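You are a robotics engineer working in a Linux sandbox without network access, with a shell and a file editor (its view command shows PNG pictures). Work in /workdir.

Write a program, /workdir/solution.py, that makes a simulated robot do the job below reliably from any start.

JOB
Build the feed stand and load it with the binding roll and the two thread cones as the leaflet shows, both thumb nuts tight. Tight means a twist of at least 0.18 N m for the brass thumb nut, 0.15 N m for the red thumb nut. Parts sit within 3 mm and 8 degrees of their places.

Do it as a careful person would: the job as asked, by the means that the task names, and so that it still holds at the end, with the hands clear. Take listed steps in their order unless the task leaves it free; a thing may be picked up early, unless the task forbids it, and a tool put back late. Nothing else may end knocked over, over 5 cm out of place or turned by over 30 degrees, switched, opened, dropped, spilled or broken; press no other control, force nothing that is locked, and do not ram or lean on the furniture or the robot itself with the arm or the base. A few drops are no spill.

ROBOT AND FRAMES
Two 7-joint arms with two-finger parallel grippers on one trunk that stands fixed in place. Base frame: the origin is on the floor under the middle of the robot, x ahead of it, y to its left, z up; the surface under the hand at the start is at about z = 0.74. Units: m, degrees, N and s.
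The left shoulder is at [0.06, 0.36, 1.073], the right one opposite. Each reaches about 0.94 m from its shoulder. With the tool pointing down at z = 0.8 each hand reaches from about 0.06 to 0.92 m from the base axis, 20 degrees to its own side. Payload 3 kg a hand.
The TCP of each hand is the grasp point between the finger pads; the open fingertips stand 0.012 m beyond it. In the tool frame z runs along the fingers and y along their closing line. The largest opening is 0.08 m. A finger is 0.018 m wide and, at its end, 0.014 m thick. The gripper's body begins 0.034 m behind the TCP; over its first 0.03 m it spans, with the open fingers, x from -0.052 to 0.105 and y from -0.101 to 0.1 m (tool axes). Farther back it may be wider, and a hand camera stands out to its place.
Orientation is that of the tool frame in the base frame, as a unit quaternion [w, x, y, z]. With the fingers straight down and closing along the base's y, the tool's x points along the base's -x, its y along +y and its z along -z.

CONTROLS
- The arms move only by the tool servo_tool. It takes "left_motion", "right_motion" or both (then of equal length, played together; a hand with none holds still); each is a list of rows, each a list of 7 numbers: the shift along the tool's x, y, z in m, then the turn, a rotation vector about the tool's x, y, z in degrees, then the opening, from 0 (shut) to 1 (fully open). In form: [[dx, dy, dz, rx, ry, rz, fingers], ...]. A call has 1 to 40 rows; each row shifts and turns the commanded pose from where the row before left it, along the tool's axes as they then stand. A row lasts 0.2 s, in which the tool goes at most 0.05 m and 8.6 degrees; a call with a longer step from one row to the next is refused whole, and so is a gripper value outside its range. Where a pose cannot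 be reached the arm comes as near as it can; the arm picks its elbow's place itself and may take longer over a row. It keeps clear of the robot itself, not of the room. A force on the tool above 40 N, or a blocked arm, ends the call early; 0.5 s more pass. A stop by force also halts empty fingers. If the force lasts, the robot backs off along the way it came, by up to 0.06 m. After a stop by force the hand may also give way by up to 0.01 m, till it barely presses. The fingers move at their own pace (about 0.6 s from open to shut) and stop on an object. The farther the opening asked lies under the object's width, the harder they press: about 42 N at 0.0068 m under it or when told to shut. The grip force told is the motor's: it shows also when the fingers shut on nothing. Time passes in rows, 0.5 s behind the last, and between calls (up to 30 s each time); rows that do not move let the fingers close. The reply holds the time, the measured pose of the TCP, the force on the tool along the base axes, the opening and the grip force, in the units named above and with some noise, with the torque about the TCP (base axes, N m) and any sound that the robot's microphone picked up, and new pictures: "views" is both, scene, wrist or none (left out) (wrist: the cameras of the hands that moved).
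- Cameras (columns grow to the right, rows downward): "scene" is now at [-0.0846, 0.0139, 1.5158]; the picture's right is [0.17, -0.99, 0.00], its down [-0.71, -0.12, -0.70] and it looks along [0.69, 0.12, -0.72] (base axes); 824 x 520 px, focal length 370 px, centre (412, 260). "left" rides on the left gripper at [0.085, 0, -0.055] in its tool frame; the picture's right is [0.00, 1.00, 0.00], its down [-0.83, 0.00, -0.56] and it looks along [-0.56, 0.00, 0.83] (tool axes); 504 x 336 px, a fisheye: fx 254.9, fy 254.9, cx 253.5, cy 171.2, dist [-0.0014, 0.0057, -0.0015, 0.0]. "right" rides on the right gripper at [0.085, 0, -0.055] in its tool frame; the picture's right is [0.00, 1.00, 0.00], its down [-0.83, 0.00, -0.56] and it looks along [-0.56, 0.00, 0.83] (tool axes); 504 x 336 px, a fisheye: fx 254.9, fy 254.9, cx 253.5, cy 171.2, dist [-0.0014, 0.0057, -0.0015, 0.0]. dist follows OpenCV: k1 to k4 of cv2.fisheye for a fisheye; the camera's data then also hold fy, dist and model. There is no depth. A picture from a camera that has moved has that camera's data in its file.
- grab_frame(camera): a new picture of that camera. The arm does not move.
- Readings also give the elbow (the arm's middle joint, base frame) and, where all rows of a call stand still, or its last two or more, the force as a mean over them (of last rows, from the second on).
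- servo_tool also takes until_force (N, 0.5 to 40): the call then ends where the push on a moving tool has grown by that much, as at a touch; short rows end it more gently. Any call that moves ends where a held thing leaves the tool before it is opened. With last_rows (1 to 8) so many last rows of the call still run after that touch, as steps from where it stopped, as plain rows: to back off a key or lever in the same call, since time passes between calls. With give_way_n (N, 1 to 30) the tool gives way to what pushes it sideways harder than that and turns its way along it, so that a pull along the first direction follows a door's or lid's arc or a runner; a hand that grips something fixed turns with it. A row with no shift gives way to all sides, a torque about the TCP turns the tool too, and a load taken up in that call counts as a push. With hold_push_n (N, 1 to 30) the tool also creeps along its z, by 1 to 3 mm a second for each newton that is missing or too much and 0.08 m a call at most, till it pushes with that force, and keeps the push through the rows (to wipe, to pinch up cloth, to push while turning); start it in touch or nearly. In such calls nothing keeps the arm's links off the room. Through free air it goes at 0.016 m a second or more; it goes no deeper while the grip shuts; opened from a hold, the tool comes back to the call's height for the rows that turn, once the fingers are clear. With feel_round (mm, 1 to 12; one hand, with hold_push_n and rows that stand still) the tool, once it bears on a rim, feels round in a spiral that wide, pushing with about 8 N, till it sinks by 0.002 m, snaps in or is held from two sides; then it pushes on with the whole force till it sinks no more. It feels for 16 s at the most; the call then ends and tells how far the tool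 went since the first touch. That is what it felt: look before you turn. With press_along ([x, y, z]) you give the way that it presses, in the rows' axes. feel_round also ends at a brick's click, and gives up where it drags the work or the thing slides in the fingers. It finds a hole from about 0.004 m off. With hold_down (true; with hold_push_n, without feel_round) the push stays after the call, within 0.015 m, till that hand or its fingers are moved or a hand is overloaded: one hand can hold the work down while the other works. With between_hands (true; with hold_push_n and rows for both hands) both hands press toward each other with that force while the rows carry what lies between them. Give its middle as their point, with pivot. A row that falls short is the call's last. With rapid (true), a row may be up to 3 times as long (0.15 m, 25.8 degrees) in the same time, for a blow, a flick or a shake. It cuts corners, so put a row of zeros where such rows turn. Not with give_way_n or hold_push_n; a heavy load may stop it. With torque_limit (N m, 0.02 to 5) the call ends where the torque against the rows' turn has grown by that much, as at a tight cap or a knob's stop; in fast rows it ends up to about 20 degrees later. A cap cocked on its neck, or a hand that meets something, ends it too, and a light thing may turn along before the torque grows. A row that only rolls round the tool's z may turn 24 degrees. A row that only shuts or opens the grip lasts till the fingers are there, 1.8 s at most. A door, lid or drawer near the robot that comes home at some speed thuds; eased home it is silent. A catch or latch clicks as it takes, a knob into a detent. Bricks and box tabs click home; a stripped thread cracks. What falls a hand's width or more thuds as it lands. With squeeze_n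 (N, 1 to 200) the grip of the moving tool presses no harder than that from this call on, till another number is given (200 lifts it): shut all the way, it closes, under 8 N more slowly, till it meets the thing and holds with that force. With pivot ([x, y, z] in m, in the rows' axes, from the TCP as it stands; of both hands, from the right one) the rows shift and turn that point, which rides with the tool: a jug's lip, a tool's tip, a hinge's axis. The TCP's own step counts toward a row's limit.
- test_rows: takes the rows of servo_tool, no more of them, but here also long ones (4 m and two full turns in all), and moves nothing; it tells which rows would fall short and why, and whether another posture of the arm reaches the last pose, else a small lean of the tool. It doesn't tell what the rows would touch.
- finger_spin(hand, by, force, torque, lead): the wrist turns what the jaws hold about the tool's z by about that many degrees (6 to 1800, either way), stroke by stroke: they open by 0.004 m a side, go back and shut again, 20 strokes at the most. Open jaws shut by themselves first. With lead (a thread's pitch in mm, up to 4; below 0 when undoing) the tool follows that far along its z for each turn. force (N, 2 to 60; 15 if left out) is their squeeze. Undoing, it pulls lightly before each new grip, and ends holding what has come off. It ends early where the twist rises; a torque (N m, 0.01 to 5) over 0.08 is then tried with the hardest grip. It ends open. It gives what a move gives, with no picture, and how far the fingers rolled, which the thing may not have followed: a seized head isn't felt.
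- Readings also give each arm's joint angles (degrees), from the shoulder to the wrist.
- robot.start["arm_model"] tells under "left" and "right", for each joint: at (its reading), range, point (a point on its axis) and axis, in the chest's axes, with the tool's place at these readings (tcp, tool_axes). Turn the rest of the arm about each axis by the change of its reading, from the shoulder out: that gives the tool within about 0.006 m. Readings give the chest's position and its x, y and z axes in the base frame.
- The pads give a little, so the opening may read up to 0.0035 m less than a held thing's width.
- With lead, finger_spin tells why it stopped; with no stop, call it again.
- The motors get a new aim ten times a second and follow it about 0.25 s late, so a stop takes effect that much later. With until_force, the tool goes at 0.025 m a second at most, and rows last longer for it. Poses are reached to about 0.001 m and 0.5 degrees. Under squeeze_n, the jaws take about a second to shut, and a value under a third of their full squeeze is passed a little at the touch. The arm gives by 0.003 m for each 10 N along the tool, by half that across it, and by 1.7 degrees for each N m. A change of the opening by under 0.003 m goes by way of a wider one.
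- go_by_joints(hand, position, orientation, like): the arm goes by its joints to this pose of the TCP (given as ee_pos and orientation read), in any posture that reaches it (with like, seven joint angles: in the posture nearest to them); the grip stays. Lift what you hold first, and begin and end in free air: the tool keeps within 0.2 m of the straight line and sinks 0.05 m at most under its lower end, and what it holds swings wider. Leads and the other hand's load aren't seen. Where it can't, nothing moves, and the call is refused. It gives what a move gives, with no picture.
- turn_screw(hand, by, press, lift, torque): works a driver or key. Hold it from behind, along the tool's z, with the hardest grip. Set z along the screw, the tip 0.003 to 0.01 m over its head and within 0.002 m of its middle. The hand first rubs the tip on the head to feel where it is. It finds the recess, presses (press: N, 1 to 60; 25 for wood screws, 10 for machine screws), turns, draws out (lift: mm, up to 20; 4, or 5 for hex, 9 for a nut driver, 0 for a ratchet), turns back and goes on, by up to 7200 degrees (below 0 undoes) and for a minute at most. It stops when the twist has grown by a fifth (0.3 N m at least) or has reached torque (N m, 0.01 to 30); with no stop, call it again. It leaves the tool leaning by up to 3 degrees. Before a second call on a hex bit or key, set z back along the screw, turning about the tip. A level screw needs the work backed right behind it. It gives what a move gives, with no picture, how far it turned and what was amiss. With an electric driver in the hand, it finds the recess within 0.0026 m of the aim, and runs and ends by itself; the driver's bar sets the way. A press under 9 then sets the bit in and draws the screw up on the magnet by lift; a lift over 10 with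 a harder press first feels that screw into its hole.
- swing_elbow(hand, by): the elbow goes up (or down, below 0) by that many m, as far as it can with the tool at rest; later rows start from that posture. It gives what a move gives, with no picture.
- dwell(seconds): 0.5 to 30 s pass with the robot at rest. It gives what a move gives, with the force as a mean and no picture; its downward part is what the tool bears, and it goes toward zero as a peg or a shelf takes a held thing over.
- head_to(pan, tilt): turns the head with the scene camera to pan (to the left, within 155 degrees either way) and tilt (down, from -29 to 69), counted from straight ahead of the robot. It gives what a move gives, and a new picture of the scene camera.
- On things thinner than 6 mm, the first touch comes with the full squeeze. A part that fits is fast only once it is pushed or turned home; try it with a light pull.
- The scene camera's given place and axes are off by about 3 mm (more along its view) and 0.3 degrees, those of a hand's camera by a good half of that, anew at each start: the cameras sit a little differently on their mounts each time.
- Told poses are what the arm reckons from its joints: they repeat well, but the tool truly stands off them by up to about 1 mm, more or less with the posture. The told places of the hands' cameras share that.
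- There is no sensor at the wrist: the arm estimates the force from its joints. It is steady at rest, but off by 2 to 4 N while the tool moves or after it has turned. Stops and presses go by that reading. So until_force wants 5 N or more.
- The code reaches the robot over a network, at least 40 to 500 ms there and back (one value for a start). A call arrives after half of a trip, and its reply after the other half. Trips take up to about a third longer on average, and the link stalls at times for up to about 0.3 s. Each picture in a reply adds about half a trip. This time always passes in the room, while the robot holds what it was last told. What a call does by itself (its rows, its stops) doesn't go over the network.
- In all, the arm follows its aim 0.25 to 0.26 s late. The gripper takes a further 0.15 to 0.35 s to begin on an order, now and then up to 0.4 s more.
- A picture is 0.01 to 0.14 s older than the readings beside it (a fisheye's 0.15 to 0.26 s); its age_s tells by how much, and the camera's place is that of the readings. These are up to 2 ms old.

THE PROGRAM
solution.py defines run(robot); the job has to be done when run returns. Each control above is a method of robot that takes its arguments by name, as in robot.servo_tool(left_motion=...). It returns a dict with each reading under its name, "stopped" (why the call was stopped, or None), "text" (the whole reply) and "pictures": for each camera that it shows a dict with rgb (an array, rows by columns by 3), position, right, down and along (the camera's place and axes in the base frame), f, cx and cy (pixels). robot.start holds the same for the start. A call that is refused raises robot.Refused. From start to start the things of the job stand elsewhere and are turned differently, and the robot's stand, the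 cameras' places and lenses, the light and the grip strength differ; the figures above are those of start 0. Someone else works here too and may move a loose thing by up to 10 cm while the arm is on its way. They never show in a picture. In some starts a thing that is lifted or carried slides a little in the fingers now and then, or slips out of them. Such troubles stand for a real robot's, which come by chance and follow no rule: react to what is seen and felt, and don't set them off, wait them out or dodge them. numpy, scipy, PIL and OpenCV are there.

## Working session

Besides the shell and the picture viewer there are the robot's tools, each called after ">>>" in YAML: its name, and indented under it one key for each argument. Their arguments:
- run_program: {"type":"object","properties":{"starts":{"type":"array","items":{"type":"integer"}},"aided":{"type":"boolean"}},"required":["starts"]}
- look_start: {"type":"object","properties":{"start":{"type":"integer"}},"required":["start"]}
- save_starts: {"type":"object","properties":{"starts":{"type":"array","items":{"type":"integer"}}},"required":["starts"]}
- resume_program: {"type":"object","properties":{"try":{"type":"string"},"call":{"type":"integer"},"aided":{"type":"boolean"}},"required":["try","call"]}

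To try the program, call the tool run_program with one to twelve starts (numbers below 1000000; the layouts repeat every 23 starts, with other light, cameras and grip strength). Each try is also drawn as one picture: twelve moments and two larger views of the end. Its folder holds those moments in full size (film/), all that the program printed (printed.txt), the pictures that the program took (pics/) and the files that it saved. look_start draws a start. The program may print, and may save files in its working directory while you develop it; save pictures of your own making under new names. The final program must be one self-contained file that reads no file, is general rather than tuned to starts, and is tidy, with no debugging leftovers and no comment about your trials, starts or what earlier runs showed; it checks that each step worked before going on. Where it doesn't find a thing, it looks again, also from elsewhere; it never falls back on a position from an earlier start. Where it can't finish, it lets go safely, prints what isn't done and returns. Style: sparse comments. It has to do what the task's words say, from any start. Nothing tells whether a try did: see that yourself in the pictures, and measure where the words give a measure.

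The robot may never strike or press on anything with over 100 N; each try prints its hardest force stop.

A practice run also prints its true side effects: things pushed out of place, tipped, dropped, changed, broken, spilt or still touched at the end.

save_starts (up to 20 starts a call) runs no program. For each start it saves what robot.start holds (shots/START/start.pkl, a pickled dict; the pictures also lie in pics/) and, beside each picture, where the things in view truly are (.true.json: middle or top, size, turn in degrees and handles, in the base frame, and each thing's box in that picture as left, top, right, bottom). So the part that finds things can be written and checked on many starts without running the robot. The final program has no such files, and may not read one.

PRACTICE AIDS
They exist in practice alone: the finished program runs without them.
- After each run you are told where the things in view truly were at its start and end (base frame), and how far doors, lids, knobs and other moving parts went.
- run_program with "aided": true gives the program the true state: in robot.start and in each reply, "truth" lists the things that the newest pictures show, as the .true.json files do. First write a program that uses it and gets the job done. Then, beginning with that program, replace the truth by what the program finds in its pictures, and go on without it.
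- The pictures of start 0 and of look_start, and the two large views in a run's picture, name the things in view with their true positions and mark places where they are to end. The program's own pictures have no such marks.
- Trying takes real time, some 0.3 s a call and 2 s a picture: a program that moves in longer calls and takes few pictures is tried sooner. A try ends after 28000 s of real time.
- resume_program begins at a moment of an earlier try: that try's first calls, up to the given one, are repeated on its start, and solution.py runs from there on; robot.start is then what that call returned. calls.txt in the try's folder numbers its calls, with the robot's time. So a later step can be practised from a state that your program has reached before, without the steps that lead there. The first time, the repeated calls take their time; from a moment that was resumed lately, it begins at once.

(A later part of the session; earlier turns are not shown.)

```bash
cd /workdir && cat src/d_bench.py src/e_arm.py
```

```text
# ---------------------------------------------------------------- the bench

KIT = ['yellow flange', 'white flange', 'roll', 'red cone', 'pad', 'pad', 'washer', 'plate', 'plate', 'mast', 'black cone',
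       'roller', 'guide', 'holder', 'holder', 'brass nut', 'red nut', 'pin', 'pin', 'spring']
STANDS = {'pin': 'cup', 'mast': 'block', **dict.fromkeys(['washer', 'roller', 'spring', 'plate', 'pad', 'guide'], 'peg')}

# What to look for: colour, radius and height of a blob.
CUES = {
    'yellow flange': [(YELLOW, 60, 5)], 'white flange': [(WHITE, 60, 5)], 'roll': [(BLACK, 48, 15)],
    'red cone': [(RED, 24, 15), (RED, 20, 45)], 'black cone': [(BLACK, 24, 15), (BLACK, 20, 45)],
    'pad': [(ORANGE, 25, 12)], 'washer': [(RED, 25, 8)], 'plate': [(BLACK, 30, 10)], 'roller': [(GREEN, 10, 18)],
    'guide': [(BLACK, 11, 18)], 'holder': [(WHITE, 14, 28), (WHITE, 14, 10)], 'brass nut': [(YELLOW, 15, 7)],
    'red nut': [(RED, 12, 6)], 'spring': [(WOOD, 8, 4), (WHITE, 8, 8), (GREY, 8, 8)],
    'pin': [(WOOD, 10, 12), (GREY, 6, 4)], 'mast': [(WOOD, 13, 22), (GREY, 8, 6)],
}

# The furniture, from the middle of the mat's foot.
MAT_HALF, BASE_HALF = np.array([168, 439]), np.array([75, 170])
TABLE_FRONT, TABLE_BACK, TABLE_HALF = -195, 380, 507
LEAFLET_FOOT, LEAFLET_LEAN, LEAFLET_HALF, LEAFLET_TOP = 181, 0.56, 214, 266
WALL, DOOR_FRAME = 560, (-145, 510)


class Thing:
    def __init__(self, name, T=None):
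        self.name, self.shape, self.T = name, SHAPES[name], T
        self.standing, self.seated, self.host, self.last = name in STANDS, False, None, None

    def lose(self):
        self.T, self.last = None, self.last if self.T is None else self.middle

    @property
    def look(self):
        return self.shape + SHAPES[STANDS[self.name]] if self.standing else self.shape

    @property
    def middle(self):
        return apply(self.T, UP * self.shape.height / 2)

    @property
    def fair(self):
        """The least likeness at which it counts as seen."""
        return 0.36 if self.name in ('pin', 'mast', 'spring') else 0.5


def box_distance(points, T, low, high):
    q = apply(inverse(T), points)
    return np.linalg.norm(np.maximum(np.maximum(low - q, q - high), 0), axis=-1)


def first(pair):
    return pair[0]


def nearest(views, place, count):
    showing = [view for view in views if view.shows(np.array([place]))[0]]
    return sorted(showing, key=lambda view: np.linalg.norm(view.eye - place))[:count]


class Bench:
    """What is known of the table and the things on it."""

    def __init__(self):
        self.base, self.mat = Thing('base'), None
        self.parts, self.stands = [Thing(name) for name in KIT], []

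    def things(self, *but):
        return [t for t in [self.base] + self.parts + self.stands if t.T is not None and t not in but]

    def screens(self, *but):
        """Cylinders that hide what is behind them."""
        return np.vstack([np.zeros((0, 5))] + [t.shape.columns(t.T) for t in self.things(*but)])

    def move_base(self, T):
        change = T @ inverse(self.base.T)
        for thing in [self.base] + [part for part in self.parts if part.seated]:
            thing.T = change @ thing.T

    def move_post(self, post, T):
        change = T @ inverse(post.T)
        for thing in [post] + [part for part in self.parts if part.host is post]:
            thing.T = change @ thing.T

    def lift(self, thing):
        if thing.standing:
            self.stands, thing.standing = self.stands + [Thing(STANDS[thing.name], thing.T)], False

    @contextmanager
    def supposing(self, moves):
        stands, before = self.stands, [(thing, thing.T, thing.standing) for thing in moves]
        for thing, T in moves.items():
            self.lift(thing)
            thing.T = T
        yield
        self.stands = stands
        for thing, T, standing in before:
            thing.T, thing.standing = T, standing

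    def inside_mat(self, place):
        """How far a place lies inside the mat's edge, and the way out there."""
        q = apply(inverse(self.mat), place)[:2]
        k = np.argmin(MAT_HALF - abs(q))
        return MAT_HALF[k] - abs(q[k]), self.mat[:3, k] * np.sign(q[k])

    def on_base(self, points, margin=0):
        return (abs(apply(inverse(self.base.T), points)[..., :2]) < BASE_HALF + margin).all(-1)

    def ground_distance(self, points):
        return np.minimum.reduce([
            box_distance(points, self.mat, [TABLE_FRONT, -TABLE_HALF, -60], [TABLE_BACK, TABLE_HALF, 0]),
            box_distance(points, self.mat, [*-MAT_HALF, 0], [*MAT_HALF, MAT_TOP - TABLE_TOP]),
            box_distance(points, self.base.T, [*-BASE_HALF, 0], [*BASE_HALF, 12])])

    def wall_distance(self, points):
        x, y, z = np.moveaxis(apply(inverse(self.mat), points), -1, 0)
        before = (LEAFLET_FOOT + LEAFLET_LEAN * z - x) / np.hypot(1, LEAFLET_LEAN)
        leaflet = np.linalg.norm(np.maximum([before, abs(y + 4) - LEAFLET_HALF, z - LEAFLET_TOP], 0), axis=0)
        return np.minimum.reduce([leaflet, WALL - y, np.hypot(*np.maximum([x - DOOR_FRAME[0], DOOR_FRAME[1] - y], 0))])

    def room(self, beads, things):
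        """How far each set of spheres (x, y, z, radius) keeps from these things, up to 40."""
        flat = beads.reshape(-1, 4)
        gaps = np.full(len(flat), 40.)
        for thing in things:
            shape = thing.look
            near = np.flatnonzero((flat[:, 2] - flat[:, 3] < shape.columns(thing.T)[:, 4].max() + 40)
                                  & (apart(flat.T, thing.middle) < np.hypot(shape.radius, shape.height / 2) + flat[:, 3] + 40))
            if len(near):
                gaps[near] = np.minimum(gaps[near], shape.distance(apply(inverse(thing.T), flat[near, :3])) - flat[near, 3])
        return gaps.reshape(beads.shape[:-1]).min(-1)

    def open_ground(self, view):
        """The pixels that look at the table, with no known part in the way."""
        camera = inverse(self.mat) @ view.camera
        eye, rays = camera[:3, 3], view.rays() @ camera[:3, :3].T
        x, y, _ = np.moveaxis(eye - rays * eye[2] / np.minimum(rays[..., 2:], -1e-3), -1, 0)
        ground = (x > TABLE_FRONT) & (x < TABLE_BACK) & (abs(y) < TABLE_HALF)
        facing = np.array([1, 0, -LEAFLET_LEAN])
        _, y, z = np.moveaxis(eye + rays * (LEAFLET_FOOT - eye @ facing) / np.maximum(rays @ facing, 1e-3)[..., None], -1, 0)
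        ground &= (abs(y + 4) > LEAFLET_HALF + 4) | (z < -5)
        free = view.clear * cv2.resize(ground.astype(np.float32), view.clear.shape[::-1])
        for thing in self.things(self.base):
            if thing.name != 'guide':
                outline = cv2.convexHull(view.project(apply(thing.T, thing.look.edges[:, :3])).astype(np.int32))
                cv2.fillConvexPoly(free, outline, 0)
                cv2.polylines(free, [outline], True, 0, 3)
        return free

    def hints(self, thing, views, count):
        """The places where the pictures agree best on an unexplained blob of the thing's colour."""
        xs, ys = np.arange(TABLE_FRONT, 280, 2.5), np.arange(-TABLE_HALF, TABLE_HALF, 2.5)
        grounds = [self.open_ground(view) for view in views]
        for colour, radius, height in CUES[thing.name]:
            spots = apply(self.mat, grid(xs, ys, [height + MAT_TOP - TABLE_TOP])).reshape(len(xs), len(ys), 3)
            total, weight = 0, 0.3
            for view, ground in zip(views, grounds):
                pixels = view.project(spots)
                trust = sample(ground, pixels) * np.minimum(1, 300 / np.linalg.norm(spots - view.eye, axis=2)) ** 2
                total, weight = total + trust * view.colour(pixels, colour), weight + trust
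            seen, possible = total / weight, self.wall_distance(spots) > radius / 2
            if thing.standing:
                inside = box_distance(spots, self.mat, [*(12 - MAT_HALF), 0], [*(MAT_HALF - 12), 100]) == 0
                possible &= inside & ~self.on_base(spots, 20)
                seen *= possible
            elif colour == WOOD:
                continue
            seen = cv2.GaussianBlur(seen, (0, 0), radius / 5) - 0.7 * cv2.GaussianBlur(seen, (0, 0), radius / 1.5)
            for x, y, r, _, _ in self.screens():
                possible &= apart(spots.T, (x, y)).T > r + 2
            for _ in range(count):
                place = spots[np.unravel_index(np.where(possible, seen, -1).argmax(), seen.shape)]
                possible &= apart(spots.T, place).T > 1.3 * radius + 8
                yield place

    def attitudes(self, thing, place):
        """Ways in which a thing may rest at a place, each with its levels: the usual ones, then the rare ones."""
        shape = thing.shape
        headings = [heading(self.mat[:3, 0]) + a for a in ([0] if shape.round else [0, -10, 10])]
        depth, out = self.inside_mat(place)
        levels = [TABLE_TOP] * int(depth < 10) + [MAT_TOP] * int(depth > -15) + [MAT_TOP + 12] * int(self.on_base(place, 15))
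        usual, rare = [(turn(z=a), levels) for a in headings], []
        if thing.standing:
            return [usual]
        if abs(depth) < shape.radius + shape.height / 3:
            leans = (10,) if shape.radius > 40 else (12, 25, 45)
            usual += [(turn(*np.cross(UP, out) * a), [TABLE_TOP, TABLE_TOP + 3]) for a in leans]
        if shape.height > 0.8 * shape.radius:
            rare += [(turn(z=a) @ turn(y=90 + shape.taper), levels) for a in range(0, 360, 12 if shape.height > 60 else 30)]
        if not shape.round:
            rare += [(turn(z=a), levels) for a in range(20, 350, 10)]
        return [usual, rare + [(turn(z=a) @ turn(x=180), levels) for a in headings]]

    def match(self, thing, place, views, attitudes):
        """The best of these attitudes near a place: its likeness and pose."""
        shape, others, views = thing.look, self.screens(thing), nearest(views, place, 6)
        line, tried = np.arange(-4, 5) * np.clip(shape.radius / 6, 2.5, 4), []
        for axes, levels in attitudes:
            shifts = grid(line, line, np.subtract(levels, levels[0]))
            tried.append(search(shape, shape.rested(place, axes, levels[0]), views, others, shifts))
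        found = []
        for _, T in sorted(tried, key=first, reverse=True)[:3]:
            _, T = search(shape, T, views, others, grid(line, line, [0]))
            lean = 6 if 1 < tilt(T) < 60 else 0.3
            T, _ = refine(shape, T, views, others, [4, 4, 1 + lean / 3, lean, lean, 8], windows=(4, 3, 2, 2))
            core = np.array([[*apply(T, UP * shape.height / 2), 2]])
            possible = self.room(core, self.things(thing)) > 0 and (self.inside_mat(T[:3, 3])[0] > 10 or not thing.standing)
            found.append((likeness(shape, T, views, others)[0] * possible, T))
        return max(found, key=first)

    def find(self, thing, views):
        """Searches the pictures for a thing, first in its stand if it has one."""
        thing.T = None
        for thing.standing in [True, False] if thing.standing else [False]:
            found, sure = [(0, None)], thing.fair + 0.22
            for place in self.hints(thing, views, 4):
                for attitudes in self.attitudes(thing, place):
                    found.append(self.match(thing, place, views, attitudes))
                    if found[-1][0] > sure and thing.name != 'holder':
                        break
                if max(found, key=first)[0] > sure:
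                    break
            score, T = max(found, key=first)
            if score > thing.fair:
                thing.T = T
                return score
        thing.standing = thing.name in STANDS
        return 0

# ---------------------------------------------------------------- arms

class Trouble(Exception):
    """A step did not go as planned."""


def packed(low, high, radius):
    """Spheres that fill a box."""
    lines = [np.linspace(a + radius, b - radius, round((b - a - 2 * radius) / (1.4 * radius)) + 1) for a, b in zip(low, high)]
    return grid(*lines, [radius + 0.5])


HAND = np.vstack([packed((-22, -101, -54), (22, 101, -34), 10), packed((-28, -101, -106), (28, 101, -44), 22),
                  packed((-54, -19, -82), (-26, 19, -42), 12), packed((22, -21, -100), (108, 21, -40), 14),
                  grid([0], [0], [-140, -190, -240], [56])])


def hand_beads(opening):
    z = np.array([9.5, 4, -2, -9, -16, -23, -30])
    inner, outer = np.interp(z, [-34, -6], [12, 0]) + 2.5, np.interp(z, [-24, -6, 12], [29, 16, 14]) - 2.5
    finger = [(x, opening / 2 + y, h, 2.5) for h, *ys in zip(z, inner, outer) for y in ys for x in (-6.5, 0, 6.5)]
    return np.vstack([finger, np.multiply(finger, [1, -1, 1, 1]), HAND])


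def carried(tools, beads):
    places = beads[:, :3] @ tools[:, :3, :3].transpose(0, 2, 1) + tools[:, None, :3, 3]
    return np.dstack([places, np.broadcast_to(beads[:, 3], places.shape[:2])])


def tool_at(place, yaw=0.):
    return pose(place, turn(z=yaw) @ DOWN)


class Arm:
    def __init__(self, robot, side):
        self.robot, self.side, self.sign = robot, side, 1 if side == 'left' else -1
        self.shoulder = np.array([60, 360 * self.sign, 1073.])
        self.rest = tool_at((430, 380 * self.sign, 1100))
        self.mount, self.mat_colour = np.eye(4), None
        self.held = self.hold = self.grip_width = None
        self.read(robot.start)
        self.opening = self.width

    def read(self, reply):
        self.reply, self.width = reply, 1000 * reply[self.side + '_opening']
        axes = Rotation.from_quat(np.roll(reply[self.side + '_orientation'], -1)).as_matrix()
        self.tool = pose(1000 * np.array(reply[self.side + '_ee_pos']), axes)
        self.force = np.array(reply[self.side + '_ft_force'])
        if self.held:
            self.held.T = self.tool @ self.hold

    def posture(self, tools):
        """For an arm in one plane with the tool: wrist, direction of the forearm, last joint, and a cost of the reach."""
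        along = tools[:, :3, 2]
        knuckle = tools[:, :3, 3] - 210 * along
        across = unit(np.cross(along, knuckle - self.shoulder))
        ahead = np.cross(across, along)
        wrist = knuckle - 88 * ahead
        line, stretch = unit(wrist - self.shoulder), np.linalg.norm(wrist - self.shoulder, axis=1)
        droop = 0.211 + np.arccos(np.clip((stretch ** 2 + 393 ** 2 - 327 ** 2) / (2 * stretch * 393), -1, 1))[:, None]
        forearm = np.cos(droop) * line + np.sin(droop) * np.cross(line, across)
        roll = -np.degrees(np.arctan2(dot(ahead, tools[:, :3, 1]), -dot(ahead, tools[:, :3, 0])))
        roll = (roll + 45 * self.sign + 180) % 360 - 180
        bend = angle(line, along) - np.degrees(droop[:, 0]) - 20 * ramp(stretch, 680, 620)
        twist = angle(across, unit(np.cross(line, UP)))
        wound = abs(roll) + 25 * ramp(twist, 20, 55)
        cost = ramp(stretch, 675, 715) + ramp(bend, 15, 0) + ramp(twist, 15, 55) + ramp(wound, 100, 148) / 2
        within = (stretch < 715) & (bend > 0) & (twist < 55) & (wound < 148)
        return wrist, forearm, roll - 45 * self.sign, np.where(within, cost, np.inf)

    def beads(self, tools, opening):
        """Spheres round the hand, wrist and forearm at each of these poses."""
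        wrist, forearm, _, _ = self.posture(tools)
        inward = self.sign * unit(np.cross(wrist - self.shoulder, -tools[:, :3, 2]))
        links = [np.c_[wrist - back * forearm + aside * inward, 66 + 25 * abs(inward[:, 2])]
                 for back, aside in grid([0, 70, 140, 210], [0, 68])]
        return np.hstack([carried(tools, hand_beads(opening)), np.stack(links, 1)])

    def coordinates(self, T):
        """Place, lean and yaw, with the yaw counted within the range of the last joint."""
        lean = swing(-UP, T[:3, 2])
        yaw = heading((turn(*-lean) @ T[:3, :3] @ DOWN)[:, 0])
        near = heading(T[:3, 3] - self.shoulder) + self.posture(T[None])[2][0]
        return np.r_[T[:3, 3], lean[:2], (yaw - near + 180) % 360 - 180 + near]

    def line(self, start, end, step=45.):
        a, b = self.coordinates(start), self.coordinates(end)
        count = int(max(np.linalg.norm((b - a)[:3]) / step, np.linalg.norm((b - a)[3:]) / 8)) + 1
        return [pose(q[:3], turn(*q[3:5]) @ turn(z=q[5]) @ DOWN) for q in np.linspace(a, b, count + 1)[1:]]

    def follow(self, poses, views='none', **options):
        """Runs through the poses, one row each. Tells whether it got to the end without a stop."""
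        while poses:
            part, poses = poses[:40], poses[40:]
            changes = [inverse(a) @ b for a, b in zip([self.tool] + part, part)]
            rows = [[*map(float, c[:3, 3] / 1000), *map(float, Rotation.from_matrix(c[:3, :3]).as_rotvec(degrees=True)),
                     float(np.clip(self.opening / 80, 0, 1))] for c in changes]
            self.read(self.robot.servo_tool(**{self.side + '_motion': rows}, views='none' if poses else views, **options))
            log('follow', self, part, options)
            if self.reply['stopped']:
                return False
        return True

    def move(self, *ends, step=45., look=False):
        """Goes through free air, and takes a picture at the end if asked to."""
        poses = []
        for start, end in zip((self.tool,) + ends, ends):
            poses += self.line(start, end, step) + [end]
        if not self.follow(poses + poses[-1:] * 2 * look, 'wrist' if look else 'none'):
            raise Trouble(f'the {self.side} arm was stopped: {self.reply["stopped"]}')
        if np.linalg.norm(self.tool[:3, 3] - ends[-1][:3, 3]) > 8:
            raise Trouble(f'the {self.side} arm fell short')
        return self.view(self.reply) if look else None

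    def feel(self, end, step, force):
        """Goes slowly toward a pose until it touches something. Tells how much of the way is left."""
        self.follow(self.line(self.tool, end, step), until_force=force)
        return np.linalg.norm(self.tool[:3, 3] - end[:3, 3])

    def fingers(self, opening, **options):
        self.opening = opening
        self.follow([self.tool] * 3, **options)

    def view(self, reply):
        view = View(reply['pictures'][self.side], self.tool, self.width, self.mount, self.mat_colour)
        self.mat_colour = view.mat_colour
        log('view', self, view)
        return view
```

```bash
cd /workdir && cat src/f_plan.py src/g_eyes.py
```

```text
# ---------------------------------------------------------------- planning

# Width between the fingers, squeeze, and grips: height on the part and how far it lies beyond the grasp point.
GRASPS = {
    'washer': (50, 15, [(2, 6), (3, 10.5)]), 'pad': (50.6, 12, [(4, 5), (5, 9.5)]), 'plate': (60, 20, [(4, 5), (5, 9.5)]),
    'white flange': (38, 25, [(9, 8), (11.5, 8.5)]), 'yellow flange': (30, 25, [(10, 6.5), (13, 8)]),
    'roller': (16, 20, [(19, 2)]), 'spring': (16, 12, [(8, 6)]), 'roll': (30, 40, [(25, 0)]),
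    'brass nut': (31, 20, [(7, 8), (10, 9.5)]), 'red nut': (25, 20, [(6, 8), (8, 10)]),
    'pin': (8, 25, [(70, 0), (50, 9.5)]), 'mast': (12, 40, [(158, 0), (120, 6)]), 'guide': (20, 25, [(19, 2)]),
    'holder': (29, 20, [(33, 0), (29, 4), (36, 6)]), 'red cone': (37, 25, [(80, 0), (62, 0)]), 'black cone': (37, 25, [(80, 0), (62, 0)]),
}
PITCHES = (0, 10, 18, 26, 33, 39, 45, 53, 62, 70, 77, 90, 100, 110, 117, 124, 135)
FINGER_ROOM, HOVER, ROLL_WALL, ROLL_ASIDE = 11, 50, 33, 14

Grip = namedtuple('Grip', 'tool width cost')
Plan = namedtuple('Plan', 'cost arm thing grip tool goal')
NO_PLAN = Plan(np.inf, *[None] * 5)


class Goal:
    """A place for a part, given in the frame of its host. The part meets its post `entry` above that place."""

    def __init__(self, host, offset, entry=0., kind='post'):
        self.host, self.offset, self.entry, self.kind = host, offset, entry, kind

    @property
    def T(self):
        return self.host.T @ self.offset if self.host else self.offset


def spins(thing):
    """The turns about its own axis that leave a part as it is."""
    step = {'guide': 360, 'mast': 90}.get(thing.name, 10)
    return np.array([pose(axes=turn(z=a)) for a in range(0, 360, step)])


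def grips(thing):
    width, _, heights = GRASPS[thing.name]
    lying, found = 60 < tilt(thing.T) < 120, []
    for rank, (height, beyond) in enumerate(heights + [(thing.shape.height / 2, 8)] * int(lying)):
        for pitch, yaw in grid(sorted({*PITCHES, *np.negative(PITCHES)}), [0, 180] if thing.name == 'guide' else [0]):
            for aside in (-ROLL_WALL, ROLL_WALL) if thing.name == 'roll' else [0]:
                tool = pose(UP * height, turn(z=yaw) @ turn(y=pitch) @ DOWN) @ pose((0, aside, -beyond))
                if abs(abs(pitch) - tilt(thing.T)) < 58:
                    found.append(Grip(tool, width, 0.3 * rank + abs(pitch) / 20 + 0.3 * (pitch != 0)))
    if lying and thing.shape.height < 60:
        found.append(Grip(pose(UP * thing.shape.height / 2, turn(x=90)) @ pose((0, 0, -4)), thing.shape.height, 3))
    return sorted(found, key=lambda grip: grip.cost)


def way_out(thing):
    return thing.T[:3, 2] if tilt(thing.T) < 60 else UP


def backed(tools, by):
    tools = tools.copy()
    tools[:, :3, 3] += by
    return tools


def crowding(gaps, least, enough):
    return np.where(gaps < least, np.inf, 3 * ramp(gaps, enough, least) ** 2)


class Planner:
    """Chooses arms, grips and ways that are in reach and touch nothing."""

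    def __init__(self, bench, arms):
        self.bench, self.arms = bench, arms

    def gaps(self, beads, *but):
        walls = (self.bench.wall_distance(beads[..., :3]) - beads[..., 3]).min(-1)
        return np.minimum(self.bench.room(beads, self.bench.things(*but)), walls)

    def ground(self, beads):
        return (self.bench.ground_distance(beads[..., :3]) - beads[..., 3]).min(-1)

    def strain(self, arm, tools, opening, *but):
        """The cost of being at these poses."""
        beads = arm.beads(tools, opening)
        return arm.posture(tools)[3] + crowding(self.gaps(beads, *but), 2.5, 12) + crowding(self.ground(beads), 1.5, 3)

    def picking(self, arm, thing, grip):
        """The cost and tool pose of the best way to take a thing with this grip."""
        tools, opening = thing.T @ spins(thing) @ grip.tool, grip.width + FINGER_ROOM
        costs = arm.posture(tools)[3]
        for back in (0, 12, 28, 50, 80):
            left = np.flatnonzero(costs < np.inf)
            if len(left):
                poses = backed(tools[left], back * way_out(thing))
                costs[left] = np.maximum(costs[left], self.strain(arm, poses, opening, thing))
                if thing.name != 'roll':
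                    costs[left[self.bench.room(arm.beads(poses, opening), [thing]) < 1.2]] = np.inf
        return grip.cost + costs.min(), tools[costs.argmin()]

    def placing(self, arm, thing, tool, width, goal):
        """The cost, the part's pose from the goal, and the height to let go at, for a tool posed so on the part."""
        turns = spins(thing)
        if goal.kind == 'hub':
            turns = np.vstack([turns @ pose((side * ROLL_ASIDE, 0, 0)) for side in (-1, 1)])
        tools, opening = goal.T @ turns @ tool, width + FINGER_ROOM
        costs, heights = arm.posture(tools)[3], np.zeros(len(tools))
        if goal.kind == 'thread' and angle(tool[:3, 2], -UP) > 3:
            return np.inf, None, 0
        left, but = np.flatnonzero(costs < np.inf), [thing] + [self.bench.base] * (goal.kind == 'hub')
        while len(left):
            beads = arm.beads(backed(tools[left], heights[left, None] * UP), opening)
            short = np.maximum(2 - self.gaps(beads, *but), 0.5 - self.ground(beads))
            left, short = left[short > 0], short[short > 0]
            heights[left] += np.maximum(short, 1.5)
            costs[heights > max(goal.entry - 10, 0)] = np.inf
            left = left[costs[left] < np.inf]
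        for back in (9, 25, 50, goal.entry + HOVER):
            left = np.flatnonzero(costs < np.inf)
            if len(left):
                poses = backed(tools[left], np.minimum(heights[left, None] + back, goal.entry + HOVER) * UP)
                costs[left] = np.maximum(costs[left], self.strain(arm, poses, opening, *but))
        if goal.kind == 'hub':
            costs += self.strain(arm, goal.T @ np.array([pusher(T[:3, 3], 60) for T in turns]), 60, thing)
        if goal.kind == 'thread':
            costs += abs(arm.posture(tools)[2] + 45 * arm.sign - 120) / 60
        costs += heights / 30
        return costs.min(), turns[costs.argmin()], heights[costs.argmin()]

    def direct(self, thing, goal, picks, limit=np.inf):
        """The best plan that takes a thing to a goal in one go. picks keeps what was worked out for taking it."""
        best = NO_PLAN._replace(cost=limit)
        for k, grip in enumerate(grips(thing)):
            for arm in self.arms:
                if grip.cost < best.cost - 0.3:
                    if (arm, k) not in picks:
                        picks[arm, k] = self.picking(arm, thing, grip)
                    cost, tool = picks[arm, k]
                    if cost < best.cost:
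                        cost += self.placing(arm, thing, grip.tool, grip.width, goal)[0]
                    if cost < best.cost:
                        best = Plan(cost, arm, thing, grip, tool, goal)
        return best if best.arm else NO_PLAN

    def spots(self, thing, toward):
        """Free places on the mat for a part, the best first."""
        bench = self.bench
        places = apply(bench.mat, grid(np.arange(-140, 101, 10), np.arange(-400, 401, 10), [MAT_TOP - TABLE_TOP]))
        columns = bench.screens(thing)
        room = (np.linalg.norm(places[:, None, :2] - columns[:, :2], axis=2) - columns[:, 2]).min(1)
        room = np.minimum(room, box_distance(places, bench.base.T, [*-BASE_HALF, 0], [*BASE_HALF, 12])) - thing.shape.radius
        edge = np.array([bench.inside_mat(place)[0] for place in places]) - thing.shape.radius
        costs = crowding(room, 15, 50) + crowding(edge, 3, 20) + apart(places.T, toward) / 150
        for _ in range(5):
            if costs.min() < np.inf:
                place = places[costs.argmin()]
                yield Goal(None, pose(place, bench.mat[:3, :3]), kind='mat'), crowding(room[costs.argmin()], 15, 50)
                costs[apart(places.T, place) < 70] = np.inf

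    def plan(self, thing, goal, depth=2):
        """The next move for a part: to its goal, or to a place from where it is easier to handle."""
        picks = {}
        best = self.direct(thing, goal, picks)
        detour = 8 if thing.name in ('pin', 'mast', 'guide', 'spring') else 2.5

        def better(stop, extra, depth):
            plan = self.direct(thing, stop, picks, best.cost - extra)
            if plan.arm:
                with self.bench.supposing({thing: stop.T}):
                    plan = plan._replace(cost=plan.cost + extra + self.plan(thing, goal, depth).cost)
            return min(best, plan, key=first)

        if depth and best.cost > detour + 0.5:
            for stop, cost in self.spots(thing, goal.T[:3, 3]):
                best = better(stop, detour + cost, 0)
        if depth > 1 and best.cost > 14 and tilt(thing.T) > 60:
            for stop, cost in self.spots(thing, thing.middle - [280, 0, 0]):
                for yaw in (90, -90, 60, -60, 120, -120, 30, -30, 0):
                    T = thing.shape.rested(stop.T[:3, 3], turn(z=yaw) @ turn(y=90 + thing.shape.taper), MAT_TOP)
                    if best.cost > 19:
                        best = better(Goal(None, T, kind='mat'), detour + cost, 1)
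        return best

    def graspable(self, thing, moves):
        """Whether a thing could be taken once parts had been moved to these poses, or away."""
        with self.bench.supposing(moves):
            return any(self.picking(arm, thing, grip)[0] < 5 + grip.cost for grip in grips(thing) for arm in self.arms)

    def aside(self, thing, needed, moves):
        """A plan that sets a thing down before the base so that the needed one can be taken."""
        picks = {}
        for stop, _ in self.spots(thing, apply(self.bench.base.T, [-BASE_HALF[0] - 45, 0, 0])):
            plan = self.direct(thing, stop, picks)
            if plan.arm and self.graspable(needed, {**moves, thing: stop.T}):
                return plan
        return NO_PLAN

    def clearing(self, thing, loose):
        """A plan that moves one of the fewest parts that keep the hand from a thing."""
        away = {part: None for part in loose if apart(part.middle, thing.middle) < 300}
        if not self.graspable(thing, away):
            return NO_PLAN
        for part in sorted(away, key=lambda part: -apart(part.middle, thing.middle)):
            fewer = {other: None for other in away if other is not part}
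            if self.graspable(thing, fewer):
                away = fewer
        return min([NO_PLAN] + [self.aside(part, thing, away) for part in away], key=first)

    def next_move(self, things, goal):
        """The move for one of these like parts, or first for a part that is in its way or would be shut in by it."""
        plan = min((self.plan(thing, goal) for thing in things), key=first)
        loose = [part for part in self.bench.parts if not part.seated and part.T is not None and part not in things]
        if not plan.arm:
            return min((self.clearing(thing, loose) for thing in things), key=first)
        for part in loose if plan.goal is goal else ():
            if apart(part.middle, goal.T[:3, 3]) < 250 and not part.standing and not self.graspable(part, {plan.thing: goal.T}):
                rescue = self.aside(part, part, {plan.thing: goal.T})
                if rescue.arm:
                    return rescue
        return plan

    def lookout(self, arm, tool, out):
        """A pose from which the camera sees the place of a grasp from another side."""
        choices = grid([70, 110, 150], [70, -70, 40, -40, 0])
        tools = np.array([spun(shifted(tool, back * out), roll) for back, roll in choices])
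        beads = arm.beads(tools, 80)
        costs = arm.posture(tools)[3] + crowding(self.gaps(beads), 2.5, 30) + (choices[:, 0] - abs(choices[:, 1])) / 40
        return tools[costs.argmin()]

    def route(self, arm, end):
        """The lowest arch to a pose that keeps clear of all that is known, and over any loose part."""
        start, best = arm.tool, (-np.inf, None)
        load = arm.held and np.c_[apply(arm.hold, arm.held.shape.edges[::5, :3]), np.ones(len(arm.held.shape.edges[::5]))]
        near = apart(start[:3, 3], end[:3, 3]) < 40
        for height in np.arange(min(start[2, 3], end[2, 3]) - 30 * near, 1120, 15):
            corners = [raised(T, height - T[2, 3]) for T in (start, end) if height > T[2, 3] + 1] + [end]
            poses = np.array([start] + sum([arm.line(a, b, 20) for a, b in zip([start] + corners, corners)], []))
            beads = arm.beads(poses, max(arm.opening, arm.width))
            if arm.held:
                beads = np.hstack([beads, carried(poses, load)])
            away = np.minimum(*[apart(poses[:, :3, 3].T, T[:3, 3]) for T in (start, end)])
            if (beads[away > 30, :, 2] < 855).any() or np.isinf(arm.posture(poses)[3][away > 30]).any():
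                continue
            gaps = self.gaps(beads, arm.held)
            spare = (gaps - np.minimum(min(gaps[0], gaps[-1], 20) - 1 + away, 20)).min()
            best = max(best, (spare, corners), key=first)
            if spare >= 0:
                break
        if best[0] < -14:
            raise Trouble(f'no clear way for the {arm.side} arm')
        return best[1]


def pusher(aside, distance):
    """The open hand, from the top of the hub, behind a roll that lies so far aside."""
    return tool_at(distance * unit(aside * [1, 1, 0]) + UP * 16, heading(aside) + 180)

# ---------------------------------------------------------------- looking

class Eyes:
    """Takes the pictures and keeps the bench up to date."""

    def __init__(self, bench, arms, planner):
        self.bench, self.arms, self.planner = bench, arms, planner

    def travel(self, arm, end, look=False):
        for other in self.arms:
            if other is not arm and apart(other.tool[:3, 3], other.rest[:3, 3]) > 20:
                other.move(*self.planner.route(other, other.rest))
        return arm.move(*self.planner.route(arm, end), look=look)

    def overview(self, arm, again=0):
        """High poses from which a hand sees its half of the table."""
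        x, y, _ = self.bench.base.T[:3, 3]
        stops = [[(-115, 130, 0), (-115, 380, 0), (75, 330, -90), (75, 150, 70)],
                 [(-170, 260, 0), (-40, 400, -150), (60, 250, -30), (-20, 40, -140), (-60, 60, 60)]][again]
        return [tool_at((x + dx, y + arm.sign * dy, 1020), arm.sign * yaw) for dx, dy, yaw in stops]

    def find_base(self, views):
        base, places = self.bench.base, grid(np.arange(450, 950, 5.), np.arange(-400, 500, 5.), [MAT_TOP + 12])
        blue = np.max([view.colour(view.project(places), BLUE) * view.shows(places) for view in views], 0)
        place = places[cv2.blur(blue.reshape(100, -1), (68, 30)).argmax()] - 12 * UP
        line, others = np.arange(-30, 31, 3.), self.bench.screens(base, *[part for part in self.bench.parts if part.seated])
        score, T = max((search(base.shape, pose(place, turn(z=a)), views, others, grid(line, line, [0]))
                        for a in range(-21, 22, 3)), key=first)
        T, _ = refine(base.shape, T, views, others, [5, 5, 1, 0.1, 0.1, 2], windows=(6, 4, 3, 2))
        score = likeness(base.shape, T, views, others)[0]
        log('base', T, score)
        return T if score > 0.4 else None

    def survey(self):
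        """Finds the base, calibrates both cameras on it, and finds the mat and the parts."""
        bench, views, high = self.bench, [], []
        for arm in self.arms:
            arm.move(raised(arm.tool, max(0, 1020 - arm.tool[2, 3])), arm.rest)
        for y in (150, 30, 280):
            views.append(self.arms[0].move(tool_at((560, y, 1020)), look=True))
            bench.base.T = self.find_base(views)
            if bench.base.T is not None:
                break
        else:
            raise Trouble('the base is not to be seen')
        for arm in self.arms:
            over = bench.base.T[:3, 3] * [1, 1, 0] + [0, 40 * arm.sign, 0]
            round_base = [tool_at(over + z * UP, heading(over - arm.shoulder) + arm.sign * yaw)
                          for z, yaw in ((990, 80), (905, 80), (905, 0), (905, -80), (905, -160))]
            views = [arm.move(T, look=True) for T in self.overview(arm) + round_base]
            arm.move(raised(arm.tool, 115), arm.rest)
            bench.base.T, share = refine(bench.base.shape, bench.base.T, views, np.zeros((0, 5)), [5, 5, 1, 0.1, 0.1, 2],
                                         mount=arm.mount, windows=(8, 6, 4, 3, 2, 2, 1.5, 1.5))
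            log('calibrated', arm, bench.base.T, share)
            high += views[:5]
        line = np.arange(-40, 41, 2.)
        _, T = search(SHAPES['mat'], raised(bench.base.T, TABLE_TOP - MAT_TOP), high, bench.screens(), grid(line, line, [0]))
        bench.mat, _ = refine(SHAPES['mat'], T, high, bench.screens(), [5, 5, 0.1, 0, 0, 1])
        for part in bench.parts:
            score = bench.find(part, high)
            log('found', part, score)

    def seek(self, thing):
        """Looks for a part round the place where it was last, then all over the table."""
        rounds = [[(arm, T) for T in self.overview(arm, again)] for again in (0, 1) for arm in self.arms]
        if thing.last is not None:
            arm = min(self.arms, key=lambda arm: apart(arm.shoulder, thing.last))
            out = unit((thing.last - arm.shoulder) * [1, 1, 0])
            over = arm.shoulder + out * min(apart(arm.shoulder, thing.last) - 30, 740) - 93 * UP
            rounds.insert(0, [(arm, tool_at(over, heading(out) + arm.sign * yaw)) for yaw in (70, -20, -130)])
        views = []
        for stops in rounds:
            views += [self.travel(arm, T, look=True) for arm, T in stops]
            score = self.bench.find(thing, views)
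            log('found', thing, score)
            if score:
                return
        raise Trouble(f'the {thing.name} is not to be found')

    def inspect(self, thing, views):
        """Measures a part that should be where it was. Tells whether it is."""
        shape, others, line = thing.look, self.bench.screens(thing), np.arange(-4., 5)
        uneven = tilt(thing.T) > 3 or abs(self.bench.inside_mat(thing.middle)[0]) < shape.radius + 3
        lean = 4 if uneven else 1 if thing.name in ('pin', 'mast') else 0.4
        _, T = search(shape, thing.T, views, others, grid(line, line, [0]))
        T, share = refine(shape, T, views, others, [2, 2, 1 + lean / 4, lean, lean, 3])
        score = likeness(shape, T, views, others)[0]
        log('inspect', thing, T, views, score, share)
        if score > thing.fair:
            thing.T = T
        return score > thing.fair

    def inspect_hold(self, arm, view):
        """Measures how a part sits in the fingers. Tells by how much it has moved."""
        thing, tool = arm.held, arm.tool
        shape, others = thing.shape, self.bench.screens(thing)
        firm, _ = refine(shape, thing.T, [view], others, [0.6, 0.2, 0.6, 0.3, 0.7, 0.3], tool, windows=(3, 2, 1.5, 1.5))
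        shifts = grid(np.arange(-8., 9), [0], np.arange(-8., 15)) @ tool[:3, :3].T
        _, slid = max((search(shape, tool @ pose(axes=turn(y=a)) @ arm.hold, [view], others, shifts)
                       for a in (0, -4, 4, -8, 8, -14, 14, -21, 21, -30, 30)), key=first)
        slid, _ = refine(shape, slid, [view], others, [2, 0.5, 2, 1, 4, 1], tool)
        scores = [likeness(shape, T, [view], others)[0] for T in (firm, slid)]
        T = slid if scores[1] > scores[0] + 0.08 else firm
        log('hold', arm, firm, slid, [view], scores)
        if max(scores) < thing.fair - 0.15:
            raise Trouble(f'the {thing.name} is not in the fingers as it should be')
        moved = np.linalg.norm(apply(T, shape.edges[:, :3]) - apply(thing.T, shape.edges[:, :3]), axis=1).max()
        thing.T, arm.hold = T, inverse(tool) @ T
        return moved

    def inspect_host(self, goal, views):
        """Measures the base, and the lean of the pin or mast that a part is to go on."""
        bench, host = self.bench, goal.host
        T, share = refine(bench.base.shape, bench.base.T, views, bench.screens(bench.base), [1.5, 1.5, 0.8, 0.1, 0.1, 0.3],
                          pose(goal.T[:3, 3]), windows=(6, 4, 3, 2, 1.5))
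        log('host', bench.base, T, views, share)
        if share < 0.3:
            raise Trouble('the base is not where it was')
        bench.move_base(T)
        if host is not bench.base:
            T, share = refine(host.shape, host.T, views, bench.screens(host), [0.15, 0.15, 0.3, 0.8, 0.8, 1],
                              raised(host.T, 10), windows=(6, 4, 3, 2, 1.5))
            log('host', host, T, views, share)
            if share > 0.3:
                bench.move_post(host, T)

    def height_on_post(self, thing, goal, views, heights):
        """The height over its goal at which a part is seen, of these or near them; None if it is not seen there."""
        shape, others = thing.shape, self.bench.screens(thing)
        line = np.arange(-1.5, 1.6, 0.75)
        start = goal.T @ pose(axes=goal.T[:3, :3].T @ thing.T[:3, :3]) if not shape.round else goal.T
        _, T = max((search(shape, raised(start, h), views, others, grid(line, line, line)) for h in heights), key=first)
        T = pose(goal.T[:3, 3] + goal.T[:3, 2] * (T[2, 3] - goal.T[2, 3]), T[:3, :3])
        T, share = refine(shape, T, views, others, [0.5, 0.5, 2, 0.8, 0.8, 2])
        score = likeness(shape, T, views, others)[0]
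        log('onpost', thing, goal, T, views, score, share)
        if score < thing.fair:
            return None
        thing.T = T
        return T[2, 3] - goal.T[2, 3]
```

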